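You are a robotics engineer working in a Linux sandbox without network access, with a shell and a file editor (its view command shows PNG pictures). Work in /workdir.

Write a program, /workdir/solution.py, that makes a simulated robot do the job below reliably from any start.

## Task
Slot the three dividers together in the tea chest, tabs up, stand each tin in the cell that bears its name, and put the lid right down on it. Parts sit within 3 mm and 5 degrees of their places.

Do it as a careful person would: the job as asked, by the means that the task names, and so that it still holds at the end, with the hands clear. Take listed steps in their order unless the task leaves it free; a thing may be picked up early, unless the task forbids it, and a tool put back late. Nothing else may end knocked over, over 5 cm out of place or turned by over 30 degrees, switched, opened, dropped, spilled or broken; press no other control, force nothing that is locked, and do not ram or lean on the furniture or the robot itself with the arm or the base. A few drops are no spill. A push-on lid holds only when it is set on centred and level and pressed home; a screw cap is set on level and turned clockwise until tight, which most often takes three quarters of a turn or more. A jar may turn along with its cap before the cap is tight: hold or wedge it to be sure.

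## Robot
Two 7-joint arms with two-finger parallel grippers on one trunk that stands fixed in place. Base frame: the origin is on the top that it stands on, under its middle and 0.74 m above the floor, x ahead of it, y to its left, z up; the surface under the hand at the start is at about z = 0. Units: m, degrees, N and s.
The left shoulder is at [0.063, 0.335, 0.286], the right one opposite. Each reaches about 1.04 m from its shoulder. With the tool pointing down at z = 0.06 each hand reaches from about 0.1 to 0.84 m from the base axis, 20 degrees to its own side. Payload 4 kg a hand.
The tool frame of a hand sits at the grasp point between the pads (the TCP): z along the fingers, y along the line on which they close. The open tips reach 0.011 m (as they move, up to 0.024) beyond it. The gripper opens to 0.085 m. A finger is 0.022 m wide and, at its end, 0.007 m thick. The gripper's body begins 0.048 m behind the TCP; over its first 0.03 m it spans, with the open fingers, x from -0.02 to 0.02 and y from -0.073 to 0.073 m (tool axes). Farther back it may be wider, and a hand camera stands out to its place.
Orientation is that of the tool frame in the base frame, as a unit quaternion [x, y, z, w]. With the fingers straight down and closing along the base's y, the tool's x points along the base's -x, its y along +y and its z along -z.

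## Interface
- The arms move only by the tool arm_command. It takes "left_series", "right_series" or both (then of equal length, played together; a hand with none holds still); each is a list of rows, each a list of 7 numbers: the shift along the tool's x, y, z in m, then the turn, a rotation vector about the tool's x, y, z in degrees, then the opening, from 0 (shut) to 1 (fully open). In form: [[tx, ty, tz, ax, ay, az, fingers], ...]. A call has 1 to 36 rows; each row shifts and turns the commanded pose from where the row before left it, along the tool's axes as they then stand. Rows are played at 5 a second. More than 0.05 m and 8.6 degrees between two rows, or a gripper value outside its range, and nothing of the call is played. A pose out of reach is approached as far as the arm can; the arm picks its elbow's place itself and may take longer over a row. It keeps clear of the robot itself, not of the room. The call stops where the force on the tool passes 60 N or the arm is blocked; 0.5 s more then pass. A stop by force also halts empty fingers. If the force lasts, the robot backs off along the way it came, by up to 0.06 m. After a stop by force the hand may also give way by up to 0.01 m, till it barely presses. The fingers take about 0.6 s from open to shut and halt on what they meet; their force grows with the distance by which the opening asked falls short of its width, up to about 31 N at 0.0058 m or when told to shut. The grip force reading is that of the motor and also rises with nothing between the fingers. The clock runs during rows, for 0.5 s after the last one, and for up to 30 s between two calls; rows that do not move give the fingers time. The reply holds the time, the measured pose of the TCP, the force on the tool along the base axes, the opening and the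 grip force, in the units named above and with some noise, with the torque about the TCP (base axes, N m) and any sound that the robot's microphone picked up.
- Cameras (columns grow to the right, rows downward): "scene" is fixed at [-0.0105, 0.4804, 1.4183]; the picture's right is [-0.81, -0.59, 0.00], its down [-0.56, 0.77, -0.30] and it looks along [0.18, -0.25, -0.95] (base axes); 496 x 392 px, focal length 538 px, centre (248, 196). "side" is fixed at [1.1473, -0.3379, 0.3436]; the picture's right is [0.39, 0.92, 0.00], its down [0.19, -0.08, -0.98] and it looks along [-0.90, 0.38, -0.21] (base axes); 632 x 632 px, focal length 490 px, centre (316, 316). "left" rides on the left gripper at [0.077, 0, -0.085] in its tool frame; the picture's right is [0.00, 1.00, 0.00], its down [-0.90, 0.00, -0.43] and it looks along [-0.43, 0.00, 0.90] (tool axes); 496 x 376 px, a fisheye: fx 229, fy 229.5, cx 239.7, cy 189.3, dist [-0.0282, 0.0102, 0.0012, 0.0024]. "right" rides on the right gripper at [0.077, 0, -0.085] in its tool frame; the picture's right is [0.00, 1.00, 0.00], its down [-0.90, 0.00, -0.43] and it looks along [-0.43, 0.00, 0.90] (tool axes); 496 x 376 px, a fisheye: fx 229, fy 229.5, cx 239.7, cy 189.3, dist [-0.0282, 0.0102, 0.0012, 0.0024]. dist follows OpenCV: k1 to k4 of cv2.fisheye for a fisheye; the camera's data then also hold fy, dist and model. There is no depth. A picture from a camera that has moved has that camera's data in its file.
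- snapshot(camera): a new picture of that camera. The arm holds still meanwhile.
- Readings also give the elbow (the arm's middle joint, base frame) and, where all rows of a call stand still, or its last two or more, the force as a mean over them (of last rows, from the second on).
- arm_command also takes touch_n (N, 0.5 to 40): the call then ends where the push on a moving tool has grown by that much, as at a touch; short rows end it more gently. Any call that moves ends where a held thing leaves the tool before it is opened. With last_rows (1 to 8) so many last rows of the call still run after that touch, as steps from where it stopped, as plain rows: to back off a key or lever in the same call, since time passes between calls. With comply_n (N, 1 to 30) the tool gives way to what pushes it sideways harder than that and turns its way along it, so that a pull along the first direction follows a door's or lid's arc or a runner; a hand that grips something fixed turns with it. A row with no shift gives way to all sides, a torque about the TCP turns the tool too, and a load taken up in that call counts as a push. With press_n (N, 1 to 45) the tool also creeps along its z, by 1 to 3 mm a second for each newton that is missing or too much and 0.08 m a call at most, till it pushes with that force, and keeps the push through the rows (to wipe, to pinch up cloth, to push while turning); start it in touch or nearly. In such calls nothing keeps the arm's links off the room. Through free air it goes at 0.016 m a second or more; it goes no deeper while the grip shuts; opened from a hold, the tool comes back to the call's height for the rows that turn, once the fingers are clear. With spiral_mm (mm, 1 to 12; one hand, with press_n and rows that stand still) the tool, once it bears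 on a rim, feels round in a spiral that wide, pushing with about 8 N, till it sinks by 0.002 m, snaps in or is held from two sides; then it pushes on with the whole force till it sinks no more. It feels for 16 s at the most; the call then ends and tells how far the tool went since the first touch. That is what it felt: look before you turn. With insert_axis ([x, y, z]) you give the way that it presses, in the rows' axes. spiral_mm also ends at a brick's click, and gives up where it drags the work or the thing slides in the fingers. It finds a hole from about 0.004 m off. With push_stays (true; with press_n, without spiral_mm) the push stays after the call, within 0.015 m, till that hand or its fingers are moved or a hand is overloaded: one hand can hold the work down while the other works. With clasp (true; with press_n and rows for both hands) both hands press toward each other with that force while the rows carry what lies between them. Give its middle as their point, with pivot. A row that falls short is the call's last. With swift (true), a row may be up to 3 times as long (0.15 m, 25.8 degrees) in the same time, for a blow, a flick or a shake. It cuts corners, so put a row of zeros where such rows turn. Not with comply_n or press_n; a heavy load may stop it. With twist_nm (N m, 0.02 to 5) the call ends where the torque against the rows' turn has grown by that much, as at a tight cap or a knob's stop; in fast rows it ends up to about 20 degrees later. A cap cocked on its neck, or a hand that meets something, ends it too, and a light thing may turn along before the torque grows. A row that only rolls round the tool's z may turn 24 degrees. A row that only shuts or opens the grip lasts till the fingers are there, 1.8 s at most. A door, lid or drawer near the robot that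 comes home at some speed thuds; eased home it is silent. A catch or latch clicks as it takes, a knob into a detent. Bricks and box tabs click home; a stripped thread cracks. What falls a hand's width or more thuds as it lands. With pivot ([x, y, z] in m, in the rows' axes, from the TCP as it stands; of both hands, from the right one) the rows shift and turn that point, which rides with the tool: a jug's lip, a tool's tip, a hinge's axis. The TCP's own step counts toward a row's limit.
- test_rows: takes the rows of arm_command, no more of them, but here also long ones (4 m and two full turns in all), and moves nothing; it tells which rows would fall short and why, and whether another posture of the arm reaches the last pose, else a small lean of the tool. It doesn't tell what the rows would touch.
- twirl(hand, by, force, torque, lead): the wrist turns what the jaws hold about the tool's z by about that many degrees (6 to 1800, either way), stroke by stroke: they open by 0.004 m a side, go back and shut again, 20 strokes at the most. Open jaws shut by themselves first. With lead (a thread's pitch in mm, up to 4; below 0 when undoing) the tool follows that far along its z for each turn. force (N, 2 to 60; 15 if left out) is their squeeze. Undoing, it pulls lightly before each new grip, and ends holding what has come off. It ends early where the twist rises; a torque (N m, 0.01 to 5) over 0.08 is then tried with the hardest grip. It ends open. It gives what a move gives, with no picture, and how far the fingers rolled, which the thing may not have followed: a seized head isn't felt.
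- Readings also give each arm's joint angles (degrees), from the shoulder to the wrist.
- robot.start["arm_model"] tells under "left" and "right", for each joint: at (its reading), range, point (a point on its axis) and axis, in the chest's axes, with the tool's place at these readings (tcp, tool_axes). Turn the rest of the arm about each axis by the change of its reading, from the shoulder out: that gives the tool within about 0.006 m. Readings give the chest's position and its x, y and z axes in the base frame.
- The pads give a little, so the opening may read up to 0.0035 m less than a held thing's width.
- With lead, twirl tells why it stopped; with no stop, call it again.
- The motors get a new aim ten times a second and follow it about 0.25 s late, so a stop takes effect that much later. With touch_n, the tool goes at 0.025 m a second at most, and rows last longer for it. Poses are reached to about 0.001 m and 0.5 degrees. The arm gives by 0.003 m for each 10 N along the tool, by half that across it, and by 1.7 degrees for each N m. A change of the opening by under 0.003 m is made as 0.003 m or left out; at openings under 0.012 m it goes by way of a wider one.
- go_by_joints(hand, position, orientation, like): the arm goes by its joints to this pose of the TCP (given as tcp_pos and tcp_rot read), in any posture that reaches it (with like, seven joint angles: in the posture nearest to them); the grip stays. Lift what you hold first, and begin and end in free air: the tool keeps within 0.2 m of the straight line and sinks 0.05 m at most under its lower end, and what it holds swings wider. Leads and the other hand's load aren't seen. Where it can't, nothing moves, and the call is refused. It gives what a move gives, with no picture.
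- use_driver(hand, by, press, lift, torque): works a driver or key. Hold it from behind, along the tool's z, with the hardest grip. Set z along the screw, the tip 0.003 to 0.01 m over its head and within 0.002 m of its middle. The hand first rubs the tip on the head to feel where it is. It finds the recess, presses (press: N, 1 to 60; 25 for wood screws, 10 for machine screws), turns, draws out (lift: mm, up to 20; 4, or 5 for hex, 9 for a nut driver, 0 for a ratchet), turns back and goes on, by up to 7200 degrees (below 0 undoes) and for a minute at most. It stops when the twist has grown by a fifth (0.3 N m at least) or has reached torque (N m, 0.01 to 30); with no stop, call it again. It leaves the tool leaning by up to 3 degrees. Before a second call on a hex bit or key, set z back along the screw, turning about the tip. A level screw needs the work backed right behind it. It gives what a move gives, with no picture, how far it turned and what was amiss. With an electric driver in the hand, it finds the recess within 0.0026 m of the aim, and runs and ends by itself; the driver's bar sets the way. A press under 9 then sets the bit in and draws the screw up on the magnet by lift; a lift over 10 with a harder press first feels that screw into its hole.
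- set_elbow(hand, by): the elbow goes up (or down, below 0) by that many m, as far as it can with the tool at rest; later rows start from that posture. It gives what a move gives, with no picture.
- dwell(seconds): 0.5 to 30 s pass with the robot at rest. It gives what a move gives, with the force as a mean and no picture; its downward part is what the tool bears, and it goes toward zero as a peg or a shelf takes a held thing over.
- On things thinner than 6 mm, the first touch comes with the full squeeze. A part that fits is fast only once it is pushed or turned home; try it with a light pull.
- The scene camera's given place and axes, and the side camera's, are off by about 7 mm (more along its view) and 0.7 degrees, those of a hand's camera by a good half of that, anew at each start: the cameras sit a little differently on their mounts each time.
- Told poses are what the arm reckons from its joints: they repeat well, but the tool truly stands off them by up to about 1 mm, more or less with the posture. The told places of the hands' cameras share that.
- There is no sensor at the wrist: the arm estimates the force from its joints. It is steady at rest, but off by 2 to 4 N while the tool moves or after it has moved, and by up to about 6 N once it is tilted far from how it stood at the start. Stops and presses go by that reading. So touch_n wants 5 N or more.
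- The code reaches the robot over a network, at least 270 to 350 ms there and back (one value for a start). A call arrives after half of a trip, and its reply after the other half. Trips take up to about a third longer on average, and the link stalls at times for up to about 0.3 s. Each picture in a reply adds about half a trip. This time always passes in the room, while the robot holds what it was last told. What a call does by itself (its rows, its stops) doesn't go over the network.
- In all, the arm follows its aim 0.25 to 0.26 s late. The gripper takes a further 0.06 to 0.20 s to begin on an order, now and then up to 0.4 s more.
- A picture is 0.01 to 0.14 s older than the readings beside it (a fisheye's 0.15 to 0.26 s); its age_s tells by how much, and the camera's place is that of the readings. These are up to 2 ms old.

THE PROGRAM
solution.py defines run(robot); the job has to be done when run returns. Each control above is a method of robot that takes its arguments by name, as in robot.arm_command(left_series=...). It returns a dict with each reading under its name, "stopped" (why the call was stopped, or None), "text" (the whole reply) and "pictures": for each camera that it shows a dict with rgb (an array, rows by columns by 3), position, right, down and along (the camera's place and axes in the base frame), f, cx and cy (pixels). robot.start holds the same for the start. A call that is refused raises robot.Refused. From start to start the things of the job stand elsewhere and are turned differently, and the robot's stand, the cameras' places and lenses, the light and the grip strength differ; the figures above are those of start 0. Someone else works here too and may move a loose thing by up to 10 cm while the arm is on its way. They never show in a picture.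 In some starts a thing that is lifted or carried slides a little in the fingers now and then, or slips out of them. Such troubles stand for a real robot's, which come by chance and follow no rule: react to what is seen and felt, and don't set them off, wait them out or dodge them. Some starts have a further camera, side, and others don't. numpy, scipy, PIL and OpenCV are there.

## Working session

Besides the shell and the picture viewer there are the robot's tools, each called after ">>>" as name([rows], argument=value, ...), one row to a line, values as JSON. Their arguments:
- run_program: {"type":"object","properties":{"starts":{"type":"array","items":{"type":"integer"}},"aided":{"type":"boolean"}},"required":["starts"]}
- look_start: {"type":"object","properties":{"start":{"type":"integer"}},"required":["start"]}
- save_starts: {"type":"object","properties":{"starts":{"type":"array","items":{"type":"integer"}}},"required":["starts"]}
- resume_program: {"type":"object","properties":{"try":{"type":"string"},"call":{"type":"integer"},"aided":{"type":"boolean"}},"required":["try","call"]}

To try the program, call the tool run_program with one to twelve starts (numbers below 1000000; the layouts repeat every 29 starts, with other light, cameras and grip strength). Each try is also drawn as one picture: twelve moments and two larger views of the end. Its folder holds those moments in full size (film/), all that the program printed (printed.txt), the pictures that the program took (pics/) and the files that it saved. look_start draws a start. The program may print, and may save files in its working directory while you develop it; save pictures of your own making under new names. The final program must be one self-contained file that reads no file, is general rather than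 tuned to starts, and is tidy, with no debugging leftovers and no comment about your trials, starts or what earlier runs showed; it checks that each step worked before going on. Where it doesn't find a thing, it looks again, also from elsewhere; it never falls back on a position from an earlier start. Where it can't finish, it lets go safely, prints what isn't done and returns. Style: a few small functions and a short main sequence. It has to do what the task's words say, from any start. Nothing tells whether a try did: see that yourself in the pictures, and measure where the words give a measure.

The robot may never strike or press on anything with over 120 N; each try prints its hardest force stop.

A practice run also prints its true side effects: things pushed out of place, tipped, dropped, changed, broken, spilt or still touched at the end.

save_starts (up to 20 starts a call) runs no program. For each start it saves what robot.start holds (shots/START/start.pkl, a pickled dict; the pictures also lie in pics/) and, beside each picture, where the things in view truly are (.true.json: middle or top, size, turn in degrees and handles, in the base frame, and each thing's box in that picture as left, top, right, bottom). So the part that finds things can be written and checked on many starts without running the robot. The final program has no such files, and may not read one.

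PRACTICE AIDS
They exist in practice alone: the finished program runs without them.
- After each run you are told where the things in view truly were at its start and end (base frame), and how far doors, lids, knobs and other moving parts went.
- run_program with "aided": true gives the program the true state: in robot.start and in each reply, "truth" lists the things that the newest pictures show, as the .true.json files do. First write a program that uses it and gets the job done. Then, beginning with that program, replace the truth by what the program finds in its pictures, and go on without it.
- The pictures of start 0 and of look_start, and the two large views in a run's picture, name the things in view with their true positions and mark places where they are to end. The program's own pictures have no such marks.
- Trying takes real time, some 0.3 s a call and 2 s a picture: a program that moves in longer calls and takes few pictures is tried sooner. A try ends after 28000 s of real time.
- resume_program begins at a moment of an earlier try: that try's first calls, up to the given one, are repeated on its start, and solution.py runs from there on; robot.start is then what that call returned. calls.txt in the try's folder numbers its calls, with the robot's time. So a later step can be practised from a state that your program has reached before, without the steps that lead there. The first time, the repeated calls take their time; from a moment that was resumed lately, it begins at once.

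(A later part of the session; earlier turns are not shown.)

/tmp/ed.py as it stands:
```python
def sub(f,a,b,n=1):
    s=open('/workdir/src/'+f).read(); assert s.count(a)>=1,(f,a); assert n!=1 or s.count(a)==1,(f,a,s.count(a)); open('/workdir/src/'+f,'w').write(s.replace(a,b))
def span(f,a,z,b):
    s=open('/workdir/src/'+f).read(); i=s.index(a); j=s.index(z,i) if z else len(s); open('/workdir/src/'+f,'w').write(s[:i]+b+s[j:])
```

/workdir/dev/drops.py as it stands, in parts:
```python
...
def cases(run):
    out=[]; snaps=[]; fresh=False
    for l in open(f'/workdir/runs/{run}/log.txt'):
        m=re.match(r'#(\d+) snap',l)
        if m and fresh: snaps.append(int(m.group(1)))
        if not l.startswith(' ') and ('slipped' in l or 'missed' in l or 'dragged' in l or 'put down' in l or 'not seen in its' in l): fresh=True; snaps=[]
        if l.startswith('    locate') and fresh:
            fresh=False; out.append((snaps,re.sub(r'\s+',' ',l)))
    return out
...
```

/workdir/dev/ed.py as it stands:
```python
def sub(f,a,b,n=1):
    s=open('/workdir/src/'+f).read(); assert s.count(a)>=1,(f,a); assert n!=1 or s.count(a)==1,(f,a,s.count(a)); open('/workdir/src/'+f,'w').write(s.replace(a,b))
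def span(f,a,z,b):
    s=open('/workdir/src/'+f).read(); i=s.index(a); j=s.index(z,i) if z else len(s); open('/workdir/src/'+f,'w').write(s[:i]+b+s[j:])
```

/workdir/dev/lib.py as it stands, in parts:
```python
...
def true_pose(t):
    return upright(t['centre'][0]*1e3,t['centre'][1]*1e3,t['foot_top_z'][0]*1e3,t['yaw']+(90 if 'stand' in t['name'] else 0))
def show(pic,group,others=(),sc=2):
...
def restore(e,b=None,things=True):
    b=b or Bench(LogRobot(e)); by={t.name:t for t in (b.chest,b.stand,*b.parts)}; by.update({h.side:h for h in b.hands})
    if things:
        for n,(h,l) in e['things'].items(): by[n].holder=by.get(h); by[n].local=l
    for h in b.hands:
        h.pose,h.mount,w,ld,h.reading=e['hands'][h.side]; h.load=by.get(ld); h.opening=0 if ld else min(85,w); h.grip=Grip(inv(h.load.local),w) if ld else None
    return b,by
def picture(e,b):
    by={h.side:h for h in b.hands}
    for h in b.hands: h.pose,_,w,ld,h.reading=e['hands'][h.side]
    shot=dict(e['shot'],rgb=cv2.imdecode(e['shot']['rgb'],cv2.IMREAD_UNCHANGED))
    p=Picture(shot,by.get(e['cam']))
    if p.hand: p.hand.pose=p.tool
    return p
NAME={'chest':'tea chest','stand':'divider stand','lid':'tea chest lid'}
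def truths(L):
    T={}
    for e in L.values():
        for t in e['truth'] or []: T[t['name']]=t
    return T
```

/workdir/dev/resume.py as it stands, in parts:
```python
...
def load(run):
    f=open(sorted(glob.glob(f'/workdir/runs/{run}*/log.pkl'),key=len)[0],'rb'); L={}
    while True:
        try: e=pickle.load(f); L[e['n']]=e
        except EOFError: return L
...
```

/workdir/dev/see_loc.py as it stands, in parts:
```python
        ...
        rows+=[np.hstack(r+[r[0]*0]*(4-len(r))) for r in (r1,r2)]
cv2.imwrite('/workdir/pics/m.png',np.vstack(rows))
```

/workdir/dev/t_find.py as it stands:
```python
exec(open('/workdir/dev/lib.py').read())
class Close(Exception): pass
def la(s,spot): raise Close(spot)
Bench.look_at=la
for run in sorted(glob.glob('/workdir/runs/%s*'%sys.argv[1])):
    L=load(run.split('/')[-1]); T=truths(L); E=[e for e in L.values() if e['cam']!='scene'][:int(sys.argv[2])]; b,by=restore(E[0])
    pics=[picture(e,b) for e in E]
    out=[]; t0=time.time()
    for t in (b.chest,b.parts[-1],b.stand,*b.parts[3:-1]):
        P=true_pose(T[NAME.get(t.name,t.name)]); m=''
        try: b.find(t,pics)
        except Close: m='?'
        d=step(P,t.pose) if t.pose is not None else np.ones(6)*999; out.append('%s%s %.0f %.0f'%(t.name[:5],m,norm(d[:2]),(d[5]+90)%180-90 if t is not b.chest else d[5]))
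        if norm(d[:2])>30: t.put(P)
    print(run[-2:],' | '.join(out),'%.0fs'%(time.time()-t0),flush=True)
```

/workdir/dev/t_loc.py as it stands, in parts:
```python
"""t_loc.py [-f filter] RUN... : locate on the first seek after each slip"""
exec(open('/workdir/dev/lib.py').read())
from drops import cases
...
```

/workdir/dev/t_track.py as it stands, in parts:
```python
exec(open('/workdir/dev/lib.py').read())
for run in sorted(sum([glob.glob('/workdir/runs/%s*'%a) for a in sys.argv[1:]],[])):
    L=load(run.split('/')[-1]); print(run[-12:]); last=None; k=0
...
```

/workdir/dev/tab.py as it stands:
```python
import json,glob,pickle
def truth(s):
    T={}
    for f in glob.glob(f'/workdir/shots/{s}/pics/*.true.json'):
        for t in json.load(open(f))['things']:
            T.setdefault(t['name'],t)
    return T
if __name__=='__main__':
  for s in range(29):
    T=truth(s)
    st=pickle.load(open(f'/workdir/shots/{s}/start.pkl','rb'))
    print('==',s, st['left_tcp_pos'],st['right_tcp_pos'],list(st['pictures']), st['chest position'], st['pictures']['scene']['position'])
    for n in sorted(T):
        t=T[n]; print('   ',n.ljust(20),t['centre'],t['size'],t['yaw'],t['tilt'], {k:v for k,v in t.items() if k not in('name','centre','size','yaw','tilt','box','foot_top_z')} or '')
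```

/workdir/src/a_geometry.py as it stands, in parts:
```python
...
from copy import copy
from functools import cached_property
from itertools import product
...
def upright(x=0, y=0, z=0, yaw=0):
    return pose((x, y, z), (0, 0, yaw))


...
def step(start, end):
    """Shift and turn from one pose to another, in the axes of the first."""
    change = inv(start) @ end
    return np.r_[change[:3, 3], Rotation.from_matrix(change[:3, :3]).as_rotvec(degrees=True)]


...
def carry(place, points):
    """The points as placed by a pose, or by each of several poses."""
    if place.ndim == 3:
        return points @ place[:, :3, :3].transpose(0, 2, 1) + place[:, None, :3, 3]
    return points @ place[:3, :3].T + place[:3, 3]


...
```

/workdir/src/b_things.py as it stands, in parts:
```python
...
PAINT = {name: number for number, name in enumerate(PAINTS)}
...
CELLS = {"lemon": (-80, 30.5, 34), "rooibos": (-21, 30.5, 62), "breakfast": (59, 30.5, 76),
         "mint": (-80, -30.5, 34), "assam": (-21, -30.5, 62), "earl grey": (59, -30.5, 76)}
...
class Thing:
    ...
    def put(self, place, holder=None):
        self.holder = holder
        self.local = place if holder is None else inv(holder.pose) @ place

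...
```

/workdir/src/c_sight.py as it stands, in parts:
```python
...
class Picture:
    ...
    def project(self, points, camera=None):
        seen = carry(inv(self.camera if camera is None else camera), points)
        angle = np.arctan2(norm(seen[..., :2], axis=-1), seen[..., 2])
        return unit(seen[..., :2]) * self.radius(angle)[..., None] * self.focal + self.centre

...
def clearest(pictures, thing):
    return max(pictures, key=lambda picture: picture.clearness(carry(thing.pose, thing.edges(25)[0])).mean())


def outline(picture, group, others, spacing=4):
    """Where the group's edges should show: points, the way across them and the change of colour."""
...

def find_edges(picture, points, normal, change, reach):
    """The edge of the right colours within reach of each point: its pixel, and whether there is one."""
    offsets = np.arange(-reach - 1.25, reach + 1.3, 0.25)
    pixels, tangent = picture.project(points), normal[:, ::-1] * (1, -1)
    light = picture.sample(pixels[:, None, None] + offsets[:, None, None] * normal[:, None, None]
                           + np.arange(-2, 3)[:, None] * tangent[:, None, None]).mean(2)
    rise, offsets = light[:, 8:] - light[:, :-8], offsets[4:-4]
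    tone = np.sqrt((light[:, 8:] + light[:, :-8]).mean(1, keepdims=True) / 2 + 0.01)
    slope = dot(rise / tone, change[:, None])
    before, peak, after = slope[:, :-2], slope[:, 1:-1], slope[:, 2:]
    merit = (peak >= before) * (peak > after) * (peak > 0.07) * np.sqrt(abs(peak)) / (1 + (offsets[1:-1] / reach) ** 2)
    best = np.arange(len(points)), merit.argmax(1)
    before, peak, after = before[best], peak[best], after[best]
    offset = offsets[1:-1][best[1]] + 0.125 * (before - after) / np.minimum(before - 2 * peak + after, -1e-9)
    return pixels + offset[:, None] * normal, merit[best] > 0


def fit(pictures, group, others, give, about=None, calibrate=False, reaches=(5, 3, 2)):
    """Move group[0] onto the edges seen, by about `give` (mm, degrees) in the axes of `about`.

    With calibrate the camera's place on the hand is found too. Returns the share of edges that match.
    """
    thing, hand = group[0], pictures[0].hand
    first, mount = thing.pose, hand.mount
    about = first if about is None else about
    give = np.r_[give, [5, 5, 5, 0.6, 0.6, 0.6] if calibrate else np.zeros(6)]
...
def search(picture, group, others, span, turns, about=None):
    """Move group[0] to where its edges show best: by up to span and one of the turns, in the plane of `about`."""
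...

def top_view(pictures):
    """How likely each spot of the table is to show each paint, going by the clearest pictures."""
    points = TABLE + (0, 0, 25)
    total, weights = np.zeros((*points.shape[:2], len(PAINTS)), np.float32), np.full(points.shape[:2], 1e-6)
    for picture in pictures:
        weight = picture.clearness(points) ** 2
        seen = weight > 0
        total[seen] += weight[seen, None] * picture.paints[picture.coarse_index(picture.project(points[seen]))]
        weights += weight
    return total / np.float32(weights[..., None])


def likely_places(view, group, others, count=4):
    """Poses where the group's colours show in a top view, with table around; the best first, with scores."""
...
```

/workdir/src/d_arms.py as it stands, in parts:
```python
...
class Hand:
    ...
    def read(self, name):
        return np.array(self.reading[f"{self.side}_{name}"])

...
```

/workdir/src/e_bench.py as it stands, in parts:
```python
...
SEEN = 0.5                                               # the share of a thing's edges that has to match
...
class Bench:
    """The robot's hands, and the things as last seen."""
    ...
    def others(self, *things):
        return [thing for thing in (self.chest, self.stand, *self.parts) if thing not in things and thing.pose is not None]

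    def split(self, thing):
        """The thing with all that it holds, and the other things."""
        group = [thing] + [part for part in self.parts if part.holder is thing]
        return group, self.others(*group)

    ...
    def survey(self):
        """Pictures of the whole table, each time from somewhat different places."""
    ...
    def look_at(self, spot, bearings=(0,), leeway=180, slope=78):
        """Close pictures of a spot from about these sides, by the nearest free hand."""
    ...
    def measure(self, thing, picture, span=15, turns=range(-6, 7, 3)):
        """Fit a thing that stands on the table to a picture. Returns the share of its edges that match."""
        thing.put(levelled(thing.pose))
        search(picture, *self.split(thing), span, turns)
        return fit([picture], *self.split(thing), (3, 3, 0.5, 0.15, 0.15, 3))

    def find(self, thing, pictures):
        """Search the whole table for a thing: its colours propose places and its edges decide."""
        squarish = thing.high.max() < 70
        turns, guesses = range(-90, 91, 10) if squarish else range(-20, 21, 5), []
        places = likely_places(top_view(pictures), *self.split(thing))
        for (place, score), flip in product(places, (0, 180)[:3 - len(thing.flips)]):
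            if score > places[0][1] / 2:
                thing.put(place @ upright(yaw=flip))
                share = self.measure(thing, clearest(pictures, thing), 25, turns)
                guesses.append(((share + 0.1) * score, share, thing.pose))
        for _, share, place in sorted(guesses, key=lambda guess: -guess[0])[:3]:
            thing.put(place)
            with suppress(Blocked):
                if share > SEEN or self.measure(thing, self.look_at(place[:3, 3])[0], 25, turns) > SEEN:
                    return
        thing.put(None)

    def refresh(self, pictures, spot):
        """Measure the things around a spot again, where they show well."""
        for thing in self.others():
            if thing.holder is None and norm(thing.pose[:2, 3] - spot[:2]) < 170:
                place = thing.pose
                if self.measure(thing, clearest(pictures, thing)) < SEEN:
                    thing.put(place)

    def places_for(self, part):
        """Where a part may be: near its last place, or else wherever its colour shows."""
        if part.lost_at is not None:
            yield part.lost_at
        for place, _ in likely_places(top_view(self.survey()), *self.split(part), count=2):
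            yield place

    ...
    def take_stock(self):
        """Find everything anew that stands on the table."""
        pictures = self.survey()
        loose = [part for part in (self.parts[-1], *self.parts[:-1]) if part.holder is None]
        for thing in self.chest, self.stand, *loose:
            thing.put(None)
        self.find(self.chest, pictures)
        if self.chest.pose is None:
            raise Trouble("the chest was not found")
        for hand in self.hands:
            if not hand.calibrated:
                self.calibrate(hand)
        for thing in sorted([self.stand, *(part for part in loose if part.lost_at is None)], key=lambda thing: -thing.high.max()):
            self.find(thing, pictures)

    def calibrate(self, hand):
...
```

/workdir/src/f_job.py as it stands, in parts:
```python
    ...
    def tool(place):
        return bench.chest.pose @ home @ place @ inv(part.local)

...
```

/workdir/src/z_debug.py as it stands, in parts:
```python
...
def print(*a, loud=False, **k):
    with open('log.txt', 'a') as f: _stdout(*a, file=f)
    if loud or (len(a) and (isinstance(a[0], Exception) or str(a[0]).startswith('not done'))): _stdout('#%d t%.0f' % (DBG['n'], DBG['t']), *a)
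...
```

```bash
cd /workdir; cp -r src dev/src_015; cat > /tmp/e.py <<'EOF'
exec(open('/workdir/dev/ed.py').read())
span('e_bench.py','    def find(self, thing, pictures):','    def refresh(','''    def measure_any_way(self, thing, picture):
        """Fit a thing that may as well be turned by a half or, if it is nearly square, by any angle."""
        first, fits, squarish = thing.pose, [], thing.high.max() < 70
        for yaw in range(0, 360 // len(thing.flips), 90 if squarish else 180):
            thing.put(first @ upright(yaw=yaw))
            fits.append((self.measure(thing, picture, 25, range(-40, 41, 8) if squarish else range(-20, 21, 5)), thing.pose))
        share, place = max(fits, key=lambda entry: entry[0])
        thing.put(place)
        return share

    def find(self, thing, pictures):
        """Search pictures of the table for a thing: its colours propose places and its edges decide."""
        places, guesses = likely_places(top_view(pictures), *self.split(thing)), []
        for place, score in places:
            if score > places[0][1] / 2:
                thing.put(place)
                share = self.measure_any_way(thing, clearest(pictures, thing))
                guesses.append(((share + 0.1) * score, share, thing.pose))
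        for _, share, place in sorted(guesses, key=lambda guess: -guess[0])[:3]:
            thing.put(place)
            with suppress(Blocked):
                if share > SEEN or self.measure_any_way(thing, self.look_at(place[:3, 3])[0]) > SEEN:
                    return
        thing.put(None)

''')
EOF
python /tmp/e.py; export OMP_NUM_THREADS=1 OPENBLAS_NUM_THREADS=1; cat dev/resume.py | head -30; (python dev/t_find.py 015 6 > /tmp/f1.txt 2>&1; python dev/t_find.py 014 6 >> /tmp/f1.txt 2>&1) & python dev/t_find.py 013 6 > /tmp/f2.txt 2>&1; wait; cat /tmp/f1.txt /tmp/f2.txt
```

```text
"""resume.py RUN N EXPERIMENT.py : practice build that restores the bench as it was just before snapshot N"""
import sys,pickle,base64,glob
def load(run):
    f=open(sorted(glob.glob(f'/workdir/runs/{run}*/log.pkl'),key=len)[0],'rb'); L={}
    while True:
        try: e=pickle.load(f); L[e['n']]=e
        except EOFError: return L
if __name__=='__main__':
    e=load(sys.argv[1])[int(sys.argv[2])]
    st=dict(extra=e.get('extra'),things=e['things'],hands=e['hands'],model=pickle.load(open('/workdir/shots/0/start.pkl','rb'))['arm_model'],n=e['n']-1)
    src=''.join(open(f).read() for f in sorted(glob.glob('/workdir/src/[a-z]_*.py')))
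    src+=f'''
import base64
_ST=pickle.loads(base64.b64decode({base64.b64encode(pickle.dumps(st))!r}))
def _restore(robot):
    robot.start=dict(_ST['hands']['left'][4],**robot.start); robot.start['arm_model']=_ST['model']; DBG['n']=_ST['n']
    b=Bench(robot); by={{t.name:t for t in (b.chest,b.stand,*b.parts)}}; by.update({{h.side:h for h in b.hands}})
    for n,(h,l) in _ST['things'].items(): by[n].holder=by.get(h); by[n].local=l
    for h in b.hands:
        h.pose,h.mount,w,load,h.reading=_ST['hands'][h.side]; h.load=by.get(load); h.opening=0 if load else min(85,w); h.calibrated=True
        if load:
            g=_ST['extra']['grips'][h.side] if _ST['extra'] else (inv(h.load.local),w)
            h.grip=min([*h.load.grips,*h.load.rough_grips],key=lambda k:abs(k.tool-g[0]).sum()+abs(k.width-g[1]))
    for n,v in (_ST['extra'] or dict(lost={{}}))['lost'].items(): by[n].lost_at=v
    return b,by
def _run(robot):
    experiment(*_restore(robot))
'''+open(sys.argv[3]).read()
    open('/workdir/solution.py','w').write(src); print('resume at call',e['n']-1)
10 chest 3 -1 | lid 4 0 | stand 2 -1 | lemon 141 45 | rooib 320 24 | break 552 -74 | mint  4 -1 | assam 5 0 | earl  6 -1 53s
11 chest 4 -0 | lid 473 53 | stand 8 -0 | lemon 265 21 | rooib 330 -57 | break 278 -36 | mint  374 -87 | assam 223 -75 | earl  206 -72 50s
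12 chest 4 0 | lid 431 61 | stand 2 0 | lemon 296 22 | rooib 270 5 | break 439 56 | mint  459 10 | assam 303 25 | earl  225 41 36s
t9 chest 8 -0 | lid 412 -17 | stand 3 1 | lemon 182 88 | rooib 317 72 | break 268 82 | mint  450 55 | assam 350 71 | earl  350 -23 48s
14 chest 1 1 | lid 5 0 | stand 5 1 | lemon 2 -0 | rooib 4 -0 | break 1 -1 | mint  6 -0 | assam 3 -1 | earl  1 1 46s
t4 chest 2 -1 | lid 6 0 | stand 4 -0 | lemon 2 0 | rooib 10 -4 | break 1 -0 | mint  1 -0 | assam 2 -0 | earl  1 0 43s
t6 chest 4 1 | lid 5 0 | stand 16 -2 | lemon 12 -71 | rooib 8 1 | break? 1078 -8 | mint  6 1 | assam 9 -1 | earl  7 -1 49s
t7 chest 2 0 | lid 5 -0 | stand 5 -0 | lemon 0 2 | rooib 1 -1 | break 1 0 | mint  2 1 | assam 1 -0 | earl  0 -1 46s
t8 chest 2 0 | lid 2 0 | stand 7 1 | lemon 1 -0 | rooib 3 -0 | break 3 0 | mint  3 -0 | assam 4 -0 | earl  2 1 78s
t0 chest 5 -0 | lid 6 0 | stand 6 -1 | lemon 5 1 | rooib 5 -0 | break 4 -0 | mint  6 -1 | assam 6 1 | earl  5 -1 46s
t1 chest 13 1 | lid 2 -0 | stand 1 -1 | lemon 4 -1 | rooib 3 0 | break 3 -1 | mint  4 -0 | assam 3 0 | earl  4 -0 51s
14 chest 3 -1 | lid 5 0 | stand 31 -6 | lemon 2 -1 | rooib 4 -0 | break 1 -1 | mint  5 0 | assam 3 -0 | earl  1 0 41s
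t4 chest 2 -1 | lid 6 0 | stand 5 -0 | lemon 2 -1 | rooib 12 -0 | break 1 -0 | mint  0 -0 | assam 2 0 | earl  1 0 36s
t6 chest 5 -0 | lid 5 0 | stand 5 -1 | lemon 2 87 | rooib 9 1 | break? 1064 23 | mint  6 0 | assam 8 -1 | earl  7 -0 42s
t7 chest 2 0 | lid 5 -0 | stand 11 -0 | lemon 0 2 | rooib 1 -1 | break 1 0 | mint  2 1 | assam 1 -1 | earl  0 -1 50s
```

```bash
cd /workdir; cat > dev/t_find.py <<'EOF'
exec(open('/workdir/dev/lib.py').read())
class Close(Exception): pass
def la(s,spot): raise Close(spot)
Bench.look_at=la
def setup(run):
    L=load(run.split('/')[-1]); A=[e for e in L.values() if e['cam']!='scene']; T=truths(dict(enumerate(A[:6]))); b,by=restore(A[0])
    pics=[picture(e,b) for e in A[:6]]
    cal=next(e for e in A[6:] if all(abs(e['hands'][s][1]-np.eye(4)).sum()>0 for s in ('left','right')))
    for h in b.hands: h.mount=cal['hands'][h.side][1]
    return b,pics,T
if __name__=='__main__':
  for run in [r for a in sys.argv[1:] for r in sorted(glob.glob('/workdir/runs/%s*'%a))]:
    b,pics,T=setup(run); out=[]; t0=time.time()
    for t in (b.chest,b.parts[-1],b.stand,*sorted(b.parts[3:-1],key=lambda t:-t.high.max())):
        P=true_pose(T[NAME.get(t.name,t.name)]); m=''
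        try: b.find(t,pics)
        except Close: m='?'
        d=step(P,t.pose) if t.pose is not None else np.ones(6)*999; a=(d[5]+90)%180-90 if len(t.flips)>1 else d[5]
        if m or norm(d[:2])>4 or abs(a)>3: out.append('%s%s %.0f %.0f'%(t.name[:5],m,norm(d[:2]),a))
        if norm(d[:2])>30: t.put(P)
    print(run[-8:],' | '.join(out),'%.0fs'%(time.time()-t0),flush=True)
EOF
export OMP_NUM_THREADS=1 OPENBLAS_NUM_THREADS=1; (python dev/t_find.py 015 014_start8 014_start6 > /tmp/f1.txt 2>&1) & python dev/t_find.py 013_start0 013_start6 013_start14 011_start5 011_start3 012_start2 > /tmp/f2.txt 2>&1; wait; cat /tmp/f1.txt /tmp/f2.txt
```

```text
_start10 lemon 10 19 63s
_start11  56s
_start12  46s
5_start9  57s
4_start8  53s
4_start6 lemon 10 90 | break? 1063 12 57s
3_start0 assam 8 -90 57s
3_start6 lemon 13 -6 | break? 1060 23 51s
_start14  39s
1_start5 lemon 3 4 | break? 1054 74 51s
1_start3  48s
2_start2  40s
```

```bash
cd /workdir; cat > dev/t_find2.py <<'EOF'
exec(open('/workdir/dev/t_find.py').read().split("if __name__")[0])
rows=[]
for a in sys.argv[1:]:
    run,name=a.split(':'); b,pics,T=setup(run)
    for t in (b.chest,b.parts[-1],b.stand,*b.parts[3:-1]): t.put(true_pose(T[NAME.get(t.name,t.name)]))
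    t=next(p for p in b.parts if p.name.startswith(name)); P=t.pose; pic=clearest(pics,t)
    s0=b.measure(t,pic,3,[0]); im0=show(pic,[t],b.others(t),4); c=(pic.project(carry(P,np.array([[0,0,30.]])))[0]*4).astype(int)
    t.put(None); t0=time.time(); V=top_view(pics); t1=time.time(); pl=likely_places(V,*b.split(t)); t2=time.time()
    print(a,'true',P[:2,3].round(),'share at true %.2f'%s0,[(p[:2,3].round().tolist(),round(float(s),2)) for p,s in pl],'%.1f %.1f'%(t1-t0,t2-t1))
    t.put(pl[0][0] if norm(pl[0][0][:2,3]-P[:2,3])<50 else P); s=b.measure_any_way(t,pic); print('   got %.2f'%s,step(P,t.pose).round(),'%.1f'%(time.time()-t2)); im1=show(pic,[t],b.others(t),4)
    cut=lambda im:cv2.getRectSubPix(im,(360,360),tuple(map(float,c)))
    rows.append(np.vstack([cut(im0),cut(im1)]))
cv2.imwrite('/workdir/pics/m.png',np.hstack(rows))
EOF
export OMP_NUM_THREADS=1 OPENBLAS_NUM_THREADS=1; python dev/t_find2.py 015_start10:lemon 014_start6:lemon 013_start0:assam 014_start6:break 011_start5:break
```

```text
015_start10:lemon true [373.  55.] share at true 0.74 [([372.0, 56.0], 0.74), ([136.0, 348.0], 0.06), ([372.0, -260.0], 0.06), ([212.0, -264.0], 0.06)] 2.0 0.3
   got 0.73 [-0. -1. -0.  0.  0.  0.] 0.3
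014_start6:lemon true [320. 174.] share at true 0.75 [([324.0, 172.0], 0.24), ([324.0, 456.0], 0.08), ([-24.0, -340.0], 0.08), ([324.0, 372.0], 0.06)] 2.1 0.3
   got 0.68 [-6. -8. -0. -0. -0. 90.] 0.3
013_start0:assam true [364. 367.] share at true 0.99 [([364.0, 364.0], 0.65), ([672.0, 576.0], 0.18), ([340.0, 408.0], 0.17), ([688.0, 236.0], 0.16)] 2.0 0.3
   got 0.67 [-6.  5.  0.  0.  0. 90.] 0.4
014_start6:break true [454. 471.] share at true 0.81 [([36.0, -508.0], 0.3), ([60.0, -552.0], 0.12), ([24.0, 544.0], 0.1), ([520.0, 696.0], 0.08)] 3.9 0.3
   got 0.81 [ 0.  2. -1.  0.  0.  1.] 0.5
011_start5:break true [468. 457.] share at true 1.00 [([36.0, -508.0], 0.3), ([468.0, 436.0], 0.12), ([60.0, -552.0], 0.11), ([452.0, 484.0], 0.09)] 2.0 0.5
   got 1.00 [ 1.  1. -1. -0. -0. -0.] 0.5
```

View /workdir/pics/m.png

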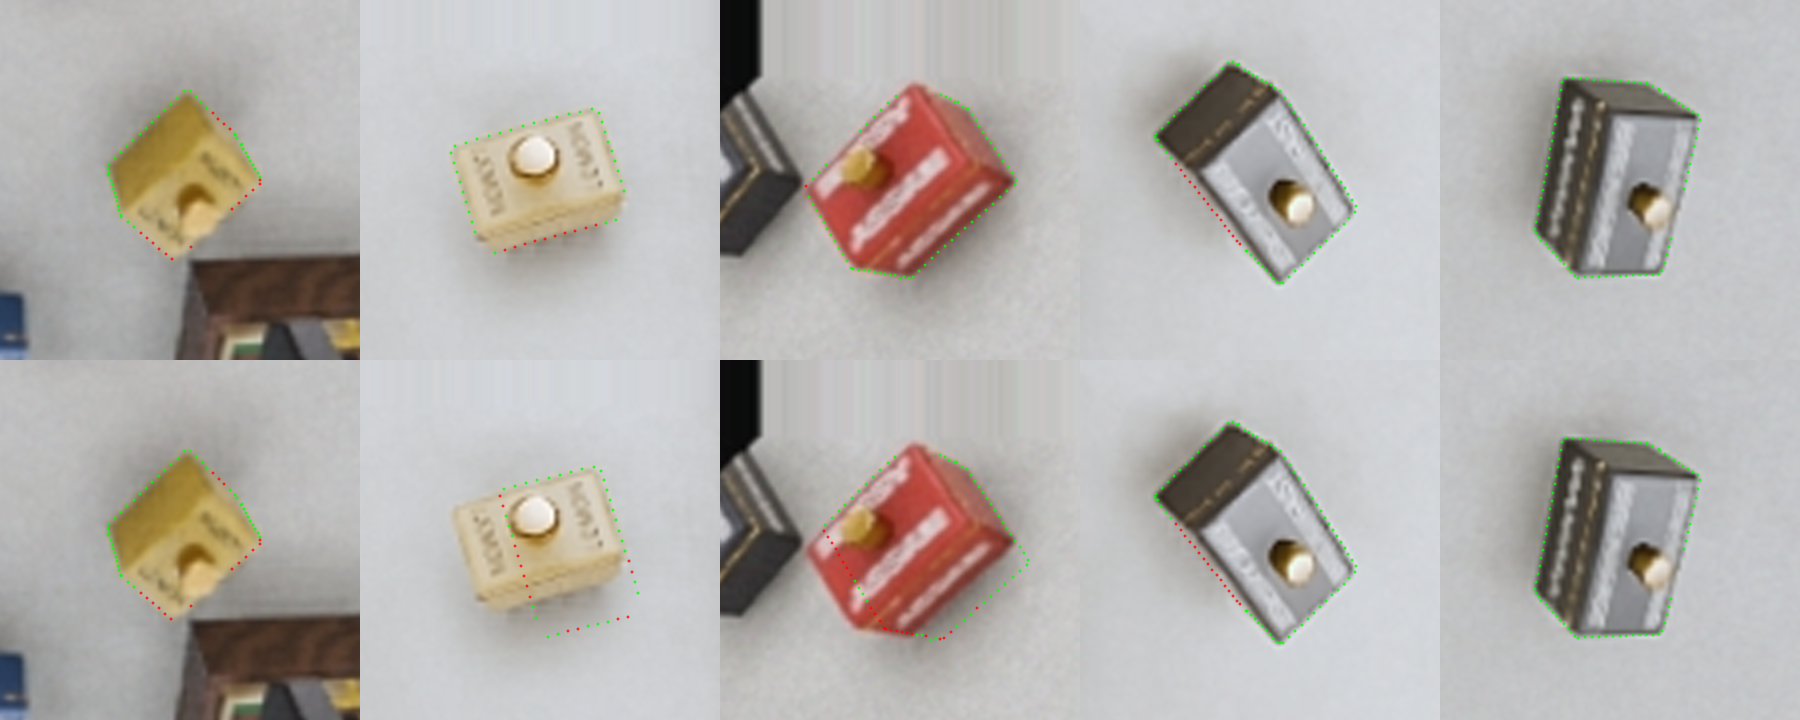

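```bash
cd /workdir; cat > /tmp/t.py <<'EOF'
exec(open('/workdir/dev/t_find.py').read().split("if __name__")[0])
for a in sys.argv[1:]:
    run,name=a.split(':'); b,pics,T=setup(run)
    for t in (b.chest,b.parts[-1],b.stand,*b.parts[3:-1]): t.put(true_pose(T[NAME.get(t.name,t.name)]))
    t=next(p for p in b.parts if p.name.startswith(name)); P=t.pose; pic=clearest(pics,t)
    t.put(None); V=top_view(pics); pl=likely_places(V,*b.split(t)); print(a,'start',step(P,pl[0][0]).round())
    for yaw in 0,90:
        t.put(pl[0][0]@upright(yaw=yaw)); search(pic,[t],b.others(t),25,range(-40,41,8)); s=step(P,t.pose).round()
        sh=fit([pic],[t],b.others(t),(3,3,.5,.15,.15,3)); 
        pts,n,c=outline(pic,[t],b.others(t))
        print('  ',s,'->',step(P,t.pose).round(),'%.2f'%sh,len(pts))
EOF
export OMP_NUM_THREADS=1 OPENBLAS_NUM_THREADS=1; python /tmp/t.py 014_start6:lemon 013_start0:assam
```

```text
014_start6:lemon start [ 3. -3.  0.  0.  0. 74.]
   [-4. -9.  0.  0.  0. 82.] -> [-6. -8. -0. -0. -0. 90.] 0.68 44
   [-11.   1.   0.   0.   0. 172.] -> [-10.   2.   0.  -0.  -0. 169.] 0.59 44
013_start0:assam start [-3.  2.  0.  0.  0.  5.]
   [-3.  9.  0.  0.  0.  5.] -> [-0.  7.  0. -0. -0. -0.] 0.53 77
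   [-5.  4.  0.  0.  0. 87.] -> [-6.  5.  0.  0.  0. 90.] 0.67 75
```

```bash
cd /workdir; cat > /tmp/t.py <<'EOF'
exec(open('/workdir/dev/t_find.py').read().split("if __name__")[0])
b,pics,T=setup('014_start6'); V=top_view(pics)
ims=[show(p,[],sc=1) for p in pics]
top=np.vstack([np.hstack(ims[:3]),np.hstack(ims[3:])])
v=np.uint8(255*V[::-1,::-1][...,[PAINT['breakfast'],PAINT['table'],PAINT['lemon']]].clip(0,1)); v=cv2.resize(v,(top.shape[1],int(top.shape[1]*v.shape[0]/v.shape[1])))
cv2.imwrite('/workdir/pics/m.png',np.vstack([top,v]))
EOF
export OMP_NUM_THREADS=1 OPENBLAS_NUM_THREADS=1; python /tmp/t.py
```

```text
(no output)
```

View /workdir/pics/m.png

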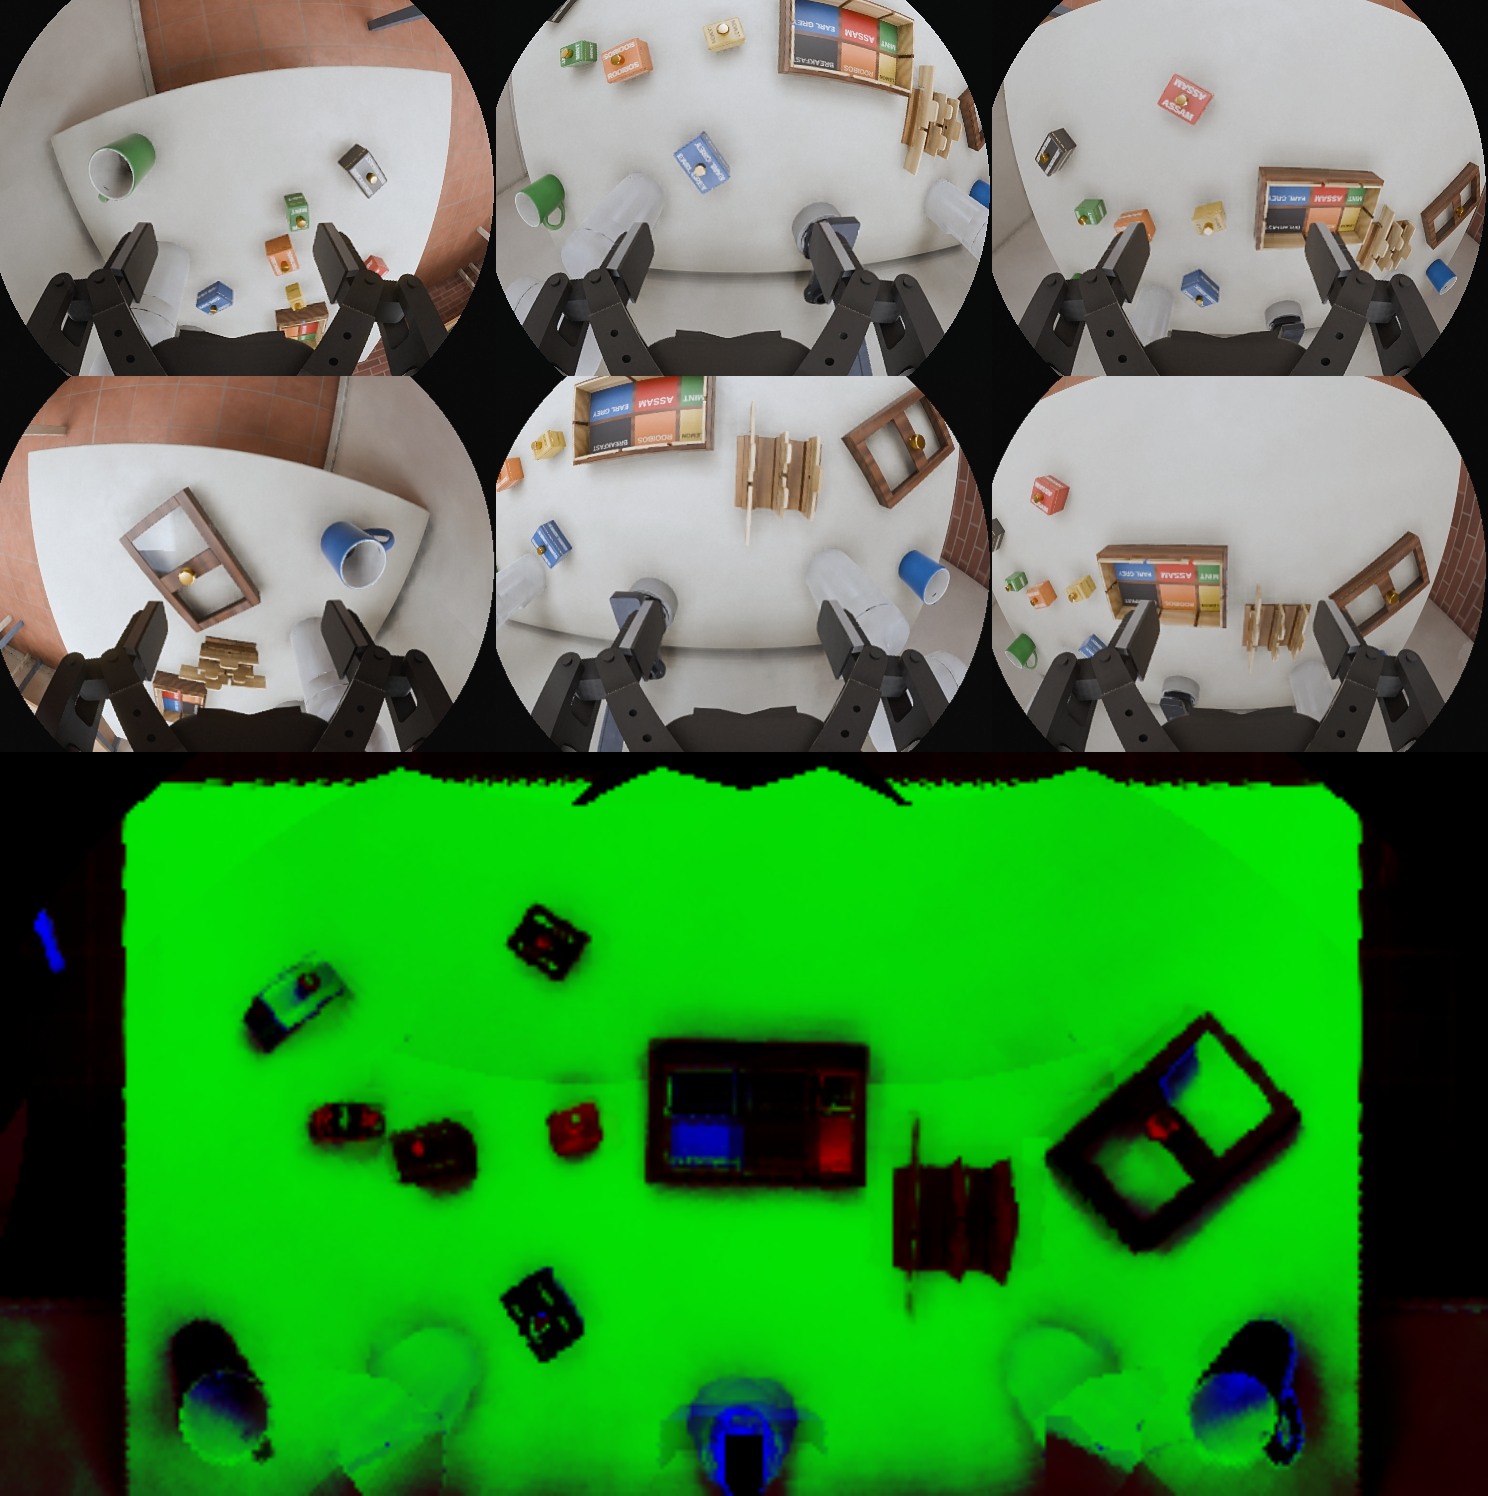

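```bash
cd /workdir; cat > /tmp/e.py <<'EOF'
exec(open('/workdir/dev/ed.py').read())
sub('c_sight.py','''    return total / np.float32(weights[..., None])
''','''    total /= weights[..., None]
    # The black tin mirrors the lamps and the floor, so any small patch on the table may be it.
    total[..., PAINT["breakfast"]] += 0.4 * cv2.morphologyEx(total[..., PAINT["table"]], cv2.MORPH_BLACKHAT, np.ones((25, 25)))
    return total
''')
sub('c_sight.py','def top_view(pictures):','@lru_cache(1)\ndef top_view(*pictures):')
sub('a_geometry.py','import cached_property','import cached_property, lru_cache')
sub('e_bench.py','top_view(pictures)','top_view(*pictures)')
sub('e_bench.py','top_view(self.survey())','top_view(*self.survey())')
sub('e_bench.py','places[0][1] / 2','places[0][1] / 3')
sub('e_bench.py','''        loose = [part for part in (self.parts[-1], *self.parts[:-1]) if part.holder is None]
''','''        loose = [part for part in self.parts if part.holder is None]
''')
sub('e_bench.py','''        for thing in sorted([self.stand, *(part for part in loose if part.lost_at is None)], key=lambda thing: -thing.high.max()):
            self.find(thing, pictures)
''','''        standing = [self.stand] + [part for part in loose if part.lost_at is None]
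        for thing in sorted(standing, key=lambda thing: (PAINT["breakfast"] in thing.paint, -thing.high.max())):
            self.find(thing, pictures)
''')
EOF
python /tmp/e.py; sed -i 's/key=lambda t:-t.high.max()/key=lambda t:"break" in t.name/' dev/t_find.py; sed -i 's/top_view(pics)/top_view(*pics)/' dev/t_find2.py; export OMP_NUM_THREADS=1 OPENBLAS_NUM_THREADS=1;  python dev/t_find2.py 014_start6:break 011_start5:break 013_start0:break 015_start11:break 015_start9:break
```

```text
014_start6:break true [454. 471.] share at true 0.81 [([36.0, -508.0], 0.42), ([72.0, -544.0], 0.24), ([444.0, 480.0], 0.23), ([36.0, 532.0], 0.22)] 3.2 0.5
   got 0.81 [ 0.  2. -1.  0.  0.  1.] 0.5
011_start5:break true [468. 457.] share at true 1.00 [([40.0, -508.0], 0.43), ([460.0, 440.0], 0.29), ([72.0, -548.0], 0.24), ([692.0, -148.0], 0.22)] 3.6 0.4
   got 1.00 [ 1.  1. -1. -0. -0. -0.] 0.6
013_start0:break true [409. 481.] share at true 1.00 [([404.0, 488.0], 0.54), ([-16.0, 600.0], 0.29), ([-32.0, -344.0], 0.22), ([-4.0, -444.0], 0.2)] 2.1 0.4
   got 1.00 [  -1.   -1.    1.   -0.    0. -180.] 0.5
015_start11:break true [515. 276.] share at true 0.89 [([516.0, 276.0], 0.75), ([36.0, -508.0], 0.52), ([36.0, 532.0], 0.45), ([472.0, 252.0], 0.26)] 2.1 0.4
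   got 0.89 [ -1.   0.  -1.  -0.   0. 180.] 0.6
015_start9:break true [ 198. -371.] share at true 1.00 [([196.0, -388.0], 0.5), ([164.0, -348.0], 0.29), ([112.0, 352.0], 0.22), ([-36.0, -388.0], 0.18)] 2.2 0.4
   got 1.00 [  1.   1.   0.  -0.  -0. 179.] 0.5
```

```bash
cd /workdir; cat > dev/t_conf.py <<'EOF'
exec(open('/workdir/dev/lib.py').read())
import re
dice=np.random.default_rng(1); bad=tot=0; S=[]
for run in [r for a in sys.argv[1:] for r in sorted(glob.glob('/workdir/runs/%s*'%a))]:
    L=load(run.split('/')[-1]); txt=open(run+'/log.txt').read()
    for n,name in re.findall(r'#(\d+) snap \w+\n    measure (\w+ ?\w* tin) ',txt):
        e=L[int(n)]; T={t['name']:t for t in e['truth'] or []}.get(name)
        if not T or T['tilt']>2: continue
        b,by=restore(e); pic=picture(e,b); t=by[name]; P=true_pose(T)
        if pic.tool[2,3]>170 or norm(pic.tool[:2,3]-P[:2,3])>70: continue
        for k in range(2):
            t.put(P@upright(*dice.normal(0,6,2),0,dice.uniform(-90,90))); s=b.measure_any_way(t,pic); d=step(P,t.pose); a=(d[5]+90)%180-90; tot+=1; S.append(s)
            if norm(d[:2])>2.5 or abs(a)>2.5 or s<.55:
                t.put(P); s0=b.measure(t,pic,3,[0]); bad+=1; print(run[-10:],n,name,'%.2f'%s,d[:2].round(),round(a),'true %.2f'%s0)
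print(bad,'of',tot,np.percentile(S,[0,5,25,50]))
EOF
export OMP_NUM_THREADS=1 OPENBLAS_NUM_THREADS=1; python dev/t_conf.py 015 012 > /tmp/c1.txt 2>&1 & python dev/t_conf.py 010 011 2>&1 | tail -30; wait; tail -30 /tmp/c1.txt
```

```text
011_start0 112 lemon tin 0.56 [-3.  1.] 8 true 0.60
1 of 34 [0.56 0.64 0.68 0.77]
15_start10 93 lemon tin 0.49 [8. 2.] -24 true 0.48
15_start10 93 lemon tin 0.50 [-1. -1.] 1 true 0.48
15_start10 228 rooibos tin 0.89 [3. 0.] 0 true 0.90
15_start10 228 rooibos tin 0.89 [3. 0.] 0 true 0.90
012_start1 467 lemon tin 0.74 [3. 0.] 4 true 0.71
5 of 74 [0.49 0.7  0.74 0.83]
```

```bash
cd /workdir; cat > /tmp/t.py <<'EOF'
exec(open('/workdir/dev/lib.py').read())
ims=[]
for run,n,name in ('011_start0',112,'lemon tin'),('015_start10',93,'lemon tin'),('012_start1',467,'lemon tin'),('015_start10',228,'rooibos tin'):
    e=load(run)[n]; T={t['name']:t for t in e['truth']}[name]; b,by=restore(e); pic=picture(e,b); t=by[name]; P=true_pose(T)
    t.put(P); s=b.measure(t,pic,3,[0]); im=show(pic,[t],b.others(t),3); c=(pic.project(carry(P,np.array([[0,0,30.]])))[0]*3)
    print(run,s,step(P,t.pose).round(1),T['centre'],T['yaw'])
    ims.append(cv2.getRectSubPix(im,(480,480),tuple(map(float,c))))
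cv2.imwrite('/workdir/pics/m.png',np.hstack(ims))
EOF
export OMP_NUM_THREADS=1 OPENBLAS_NUM_THREADS=1; python /tmp/t.py; grep -n "lru_cache\|BLACKHAT\|measure_any_way" src/*.py | cut -c1-120
```

```text
011_start0 0.6 [-1.5  1.   1.1 -0.   0.  -0.3] [0.411, 0.157, 0.031] 147.0
015_start10 0.4838709677419355 [ 0.   0.4  0.3  0.1  0.  -3.6] [0.373, 0.055, 0.031] 48.0
012_start1 0.7142857142857143 [ 0.8 -0.3 -0.8  0.   0.  -1.3] [0.288, -0.185, 0.031] 82.0
015_start10 0.9024390243902439 [ 2.8  0.  -0.6  0.  -0.   0. ] [0.177, 0.254, 0.031] -156.0
src/a_geometry.py:9:from functools import cached_property, lru_cache
src/c_sight.py:217:@lru_cache(1)
src/c_sight.py:229:    total[..., PAINT["breakfast"]] += 0.4 * cv2.morphologyEx(total[..., PAINT["table"]], cv2.MORPH_BL
src/e_bench.py:65:    def measure_any_way(self, thing, picture):
src/e_bench.py:81:                share = self.measure_any_way(thing, clearest(pictures, thing))
src/e_bench.py:86:                if share > SEEN or self.measure_any_way(thing, self.look_at(place[:3, 3])[0]) > SEEN:
```

View /workdir/pics/m.png

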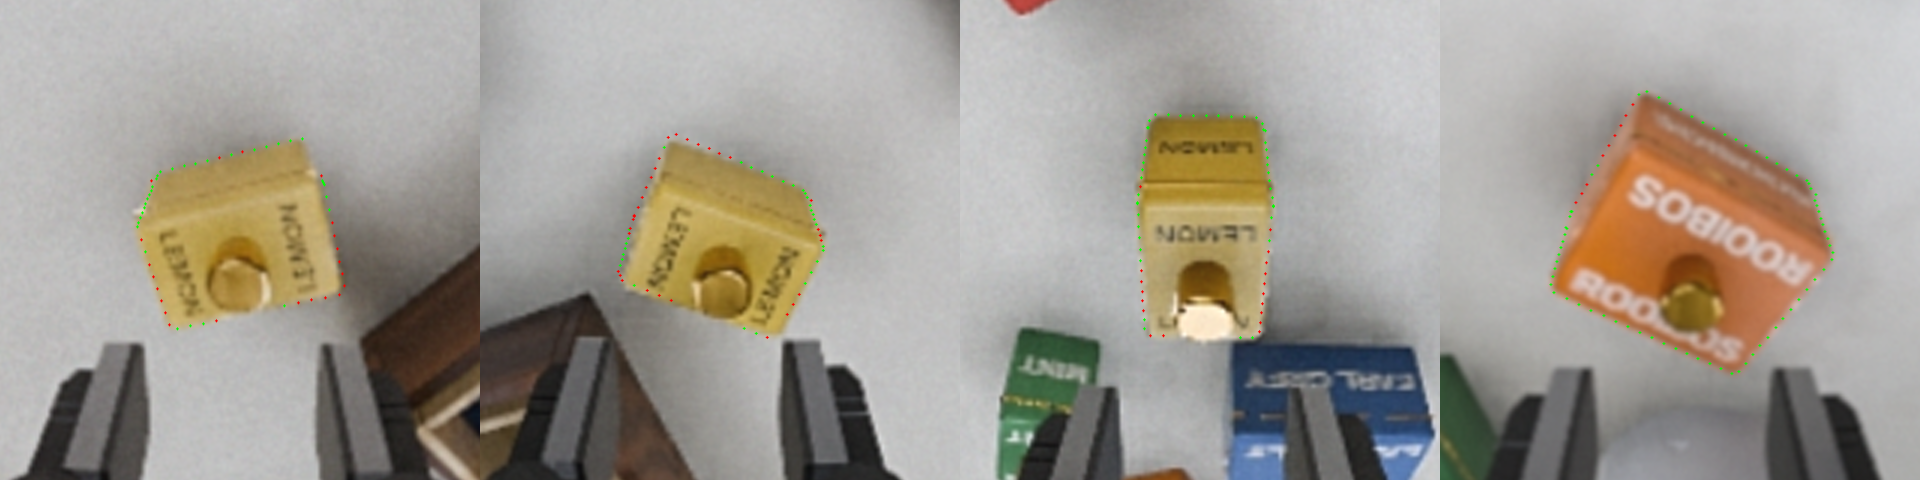

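```bash
cd /workdir; cat > dev/t_conf2.py <<'EOF'
exec(open('/workdir/dev/lib.py').read())
import re
C=[]
for run in [r for a in ('015','012','011','010') for r in sorted(glob.glob('/workdir/runs/%s*'%a))]:
    L=load(run.split('/')[-1]); txt=open(run+'/log.txt').read()
    for n,name in re.findall(r'#(\d+) snap \w+\n    measure (\w+ ?\w* tin) ',txt):
        e=L[int(n)]; T={t['name']:t for t in e['truth'] or []}.get(name)
        if not T or T['tilt']>2: continue
        b,by=restore(e); pic=picture(e,b); t=by[name]; P=true_pose(T)
        if pic.tool[2,3]>170 or norm(pic.tool[:2,3]-P[:2,3])>70: continue
        C.append((b,pic,t,P))
print(len(C))
for shrink,rounding in (0,2.5),(0,3.5),(0,4.5),(.4,2.5),(.4,3.5),(.8,2.5),(.8,1.5):
    R=[]; dice=np.random.default_rng(1)
    for b,pic,t,P in C:
        h=CELLS[t.name[:-4]][2]/2; t.low[0,:2]=-h+shrink,-25+shrink; t.high[0,:2]=h-shrink,25-shrink; t.known_edges={}; t.rounding=rounding
        for k in range(2):
            t.put(P@upright(*dice.normal(0,4,2),0,dice.uniform(-90,90))); s=b.measure_any_way(t,pic); d=step(P,t.pose)
            R.append((s,norm(d[:2]),abs((d[5]+90)%180-90),'lemon' in t.name))
    R=np.array(R); l=R[:,3]>0
    print(shrink,rounding,'share',np.percentile(R[:,0],[0,5,50]),'lemon',np.percentile(R[l,0],[0,50]),'mm',np.percentile(R[:,1],[50,90,100]),'deg',np.percentile(R[:,2],[50,90,97,100]),flush=True)
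EOF
export OMP_NUM_THREADS=1 OPENBLAS_NUM_THREADS=1; timeout 570 python dev/t_conf2.py
```

```text
54
0 2.5 share [0.5  0.65 0.81] lemon [0.5  0.74] mm [1.26 1.86 3.68] deg [0.31 1.01 3.71 9.53]
0 3.5 share [0.56 0.68 0.81] lemon [0.56 0.73] mm [1.45 2.08 4.12] deg [ 0.34  1.    4.39 11.3 ]
0 4.5 share [0.54 0.66 0.77] lemon [0.54 0.74] mm [1.46 2.69 4.42] deg [ 0.36  1.21  2.71 11.54]
0.4 2.5 share [0.49 0.65 0.82] lemon [0.51 0.77] mm [1.55 2.32 4.43] deg [ 0.31  1.1   5.79 11.14]
0.4 3.5 share [0.48 0.62 0.79] lemon [0.48 0.73] mm [1.67 2.95 4.77] deg [ 0.31  1.18  3.29 11.45]
0.8 2.5 share [0.45 0.57 0.78] lemon [0.48 0.69] mm [1.88 3.36 5.14] deg [ 0.39  1.5   8.25 16.68]
0.8 1.5 share [0.53 0.62 0.8 ] lemon [0.53 0.74] mm [1.71 2.53 4.84] deg [ 0.32  1.34  4.3  11.51]
```

```bash
cd /workdir; sed '/^for shrink/,$d' dev/t_conf2.py > /tmp/t.py; cat >> /tmp/t.py <<'EOF'
src=open('/workdir/src/c_sight.py').read(); fe=src[src.index('def find_edges'):src.index('def fit(')]
for thr,again in eval(sys.argv[1]):
    exec(fe.replace('peak > 0.07','peak > %s'%thr))
    R=[]; dice=np.random.default_rng(1)
    for b,pic,t,P in C:
        for k in range(8 if 'lemon' in t.name else 1):
            t.put(P@upright(*dice.normal(0,4,2),0,dice.uniform(-90,90))); s=b.measure_any_way(t,pic)
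            if again: s=b.measure(t,pic,5,range(-12,13,3))
            d=step(P,t.pose); R.append((s,norm(d[:2]),abs((d[5]+90)%180-90),'lemon' in t.name))
    R=np.array(R); l=R[:,3]>0
    print(thr,again,'share',np.percentile(R[:,0],[0,5,50]),'lemon',np.percentile(R[l,0],[0,50]),'mm',np.percentile(R[:,1],[50,90,100]),'deg',np.percentile(R[:,2],[50,90,97,100]),flush=True)
EOF
export OMP_NUM_THREADS=1 OPENBLAS_NUM_THREADS=1; timeout 570 python /tmp/t.py "(.07,0),(.07,1),(.2,0)" > /tmp/c1.txt & timeout 570 python /tmp/t.py "(.13,0),(.13,1),(.2,1)"; wait; cat /tmp/c1.txt
```

```text
54
0.13 0 share [0.4  0.55 0.75] lemon [0.4  0.73] mm [1.28 1.85 8.98] deg [ 0.39  1.3   2.78 81.38]
0.13 1 share [0.4  0.56 0.75] lemon [0.4  0.74] mm [1.29 1.98 9.38] deg [ 0.39  1.13  2.76 81.27]
0.2 1 share [0.54 0.54 0.76] lemon [0.54 0.74] mm [1.25 1.81 2.82] deg [0.33 1.   1.23 1.23]
54
0.07 0 share [0.49 0.58 0.75] lemon [0.49 0.73] mm [1.3  1.94 3.12] deg [0.39 1.52 3.87 7.05]
0.07 1 share [0.52 0.6  0.75] lemon [0.52 0.74] mm [1.29 1.98 2.82] deg [0.39 1.37 3.98 5.22]
0.2 0 share [0.52 0.54 0.75] lemon [0.52 0.73] mm [1.25 1.81 2.82] deg [0.31 0.99 1.22 1.38]
```

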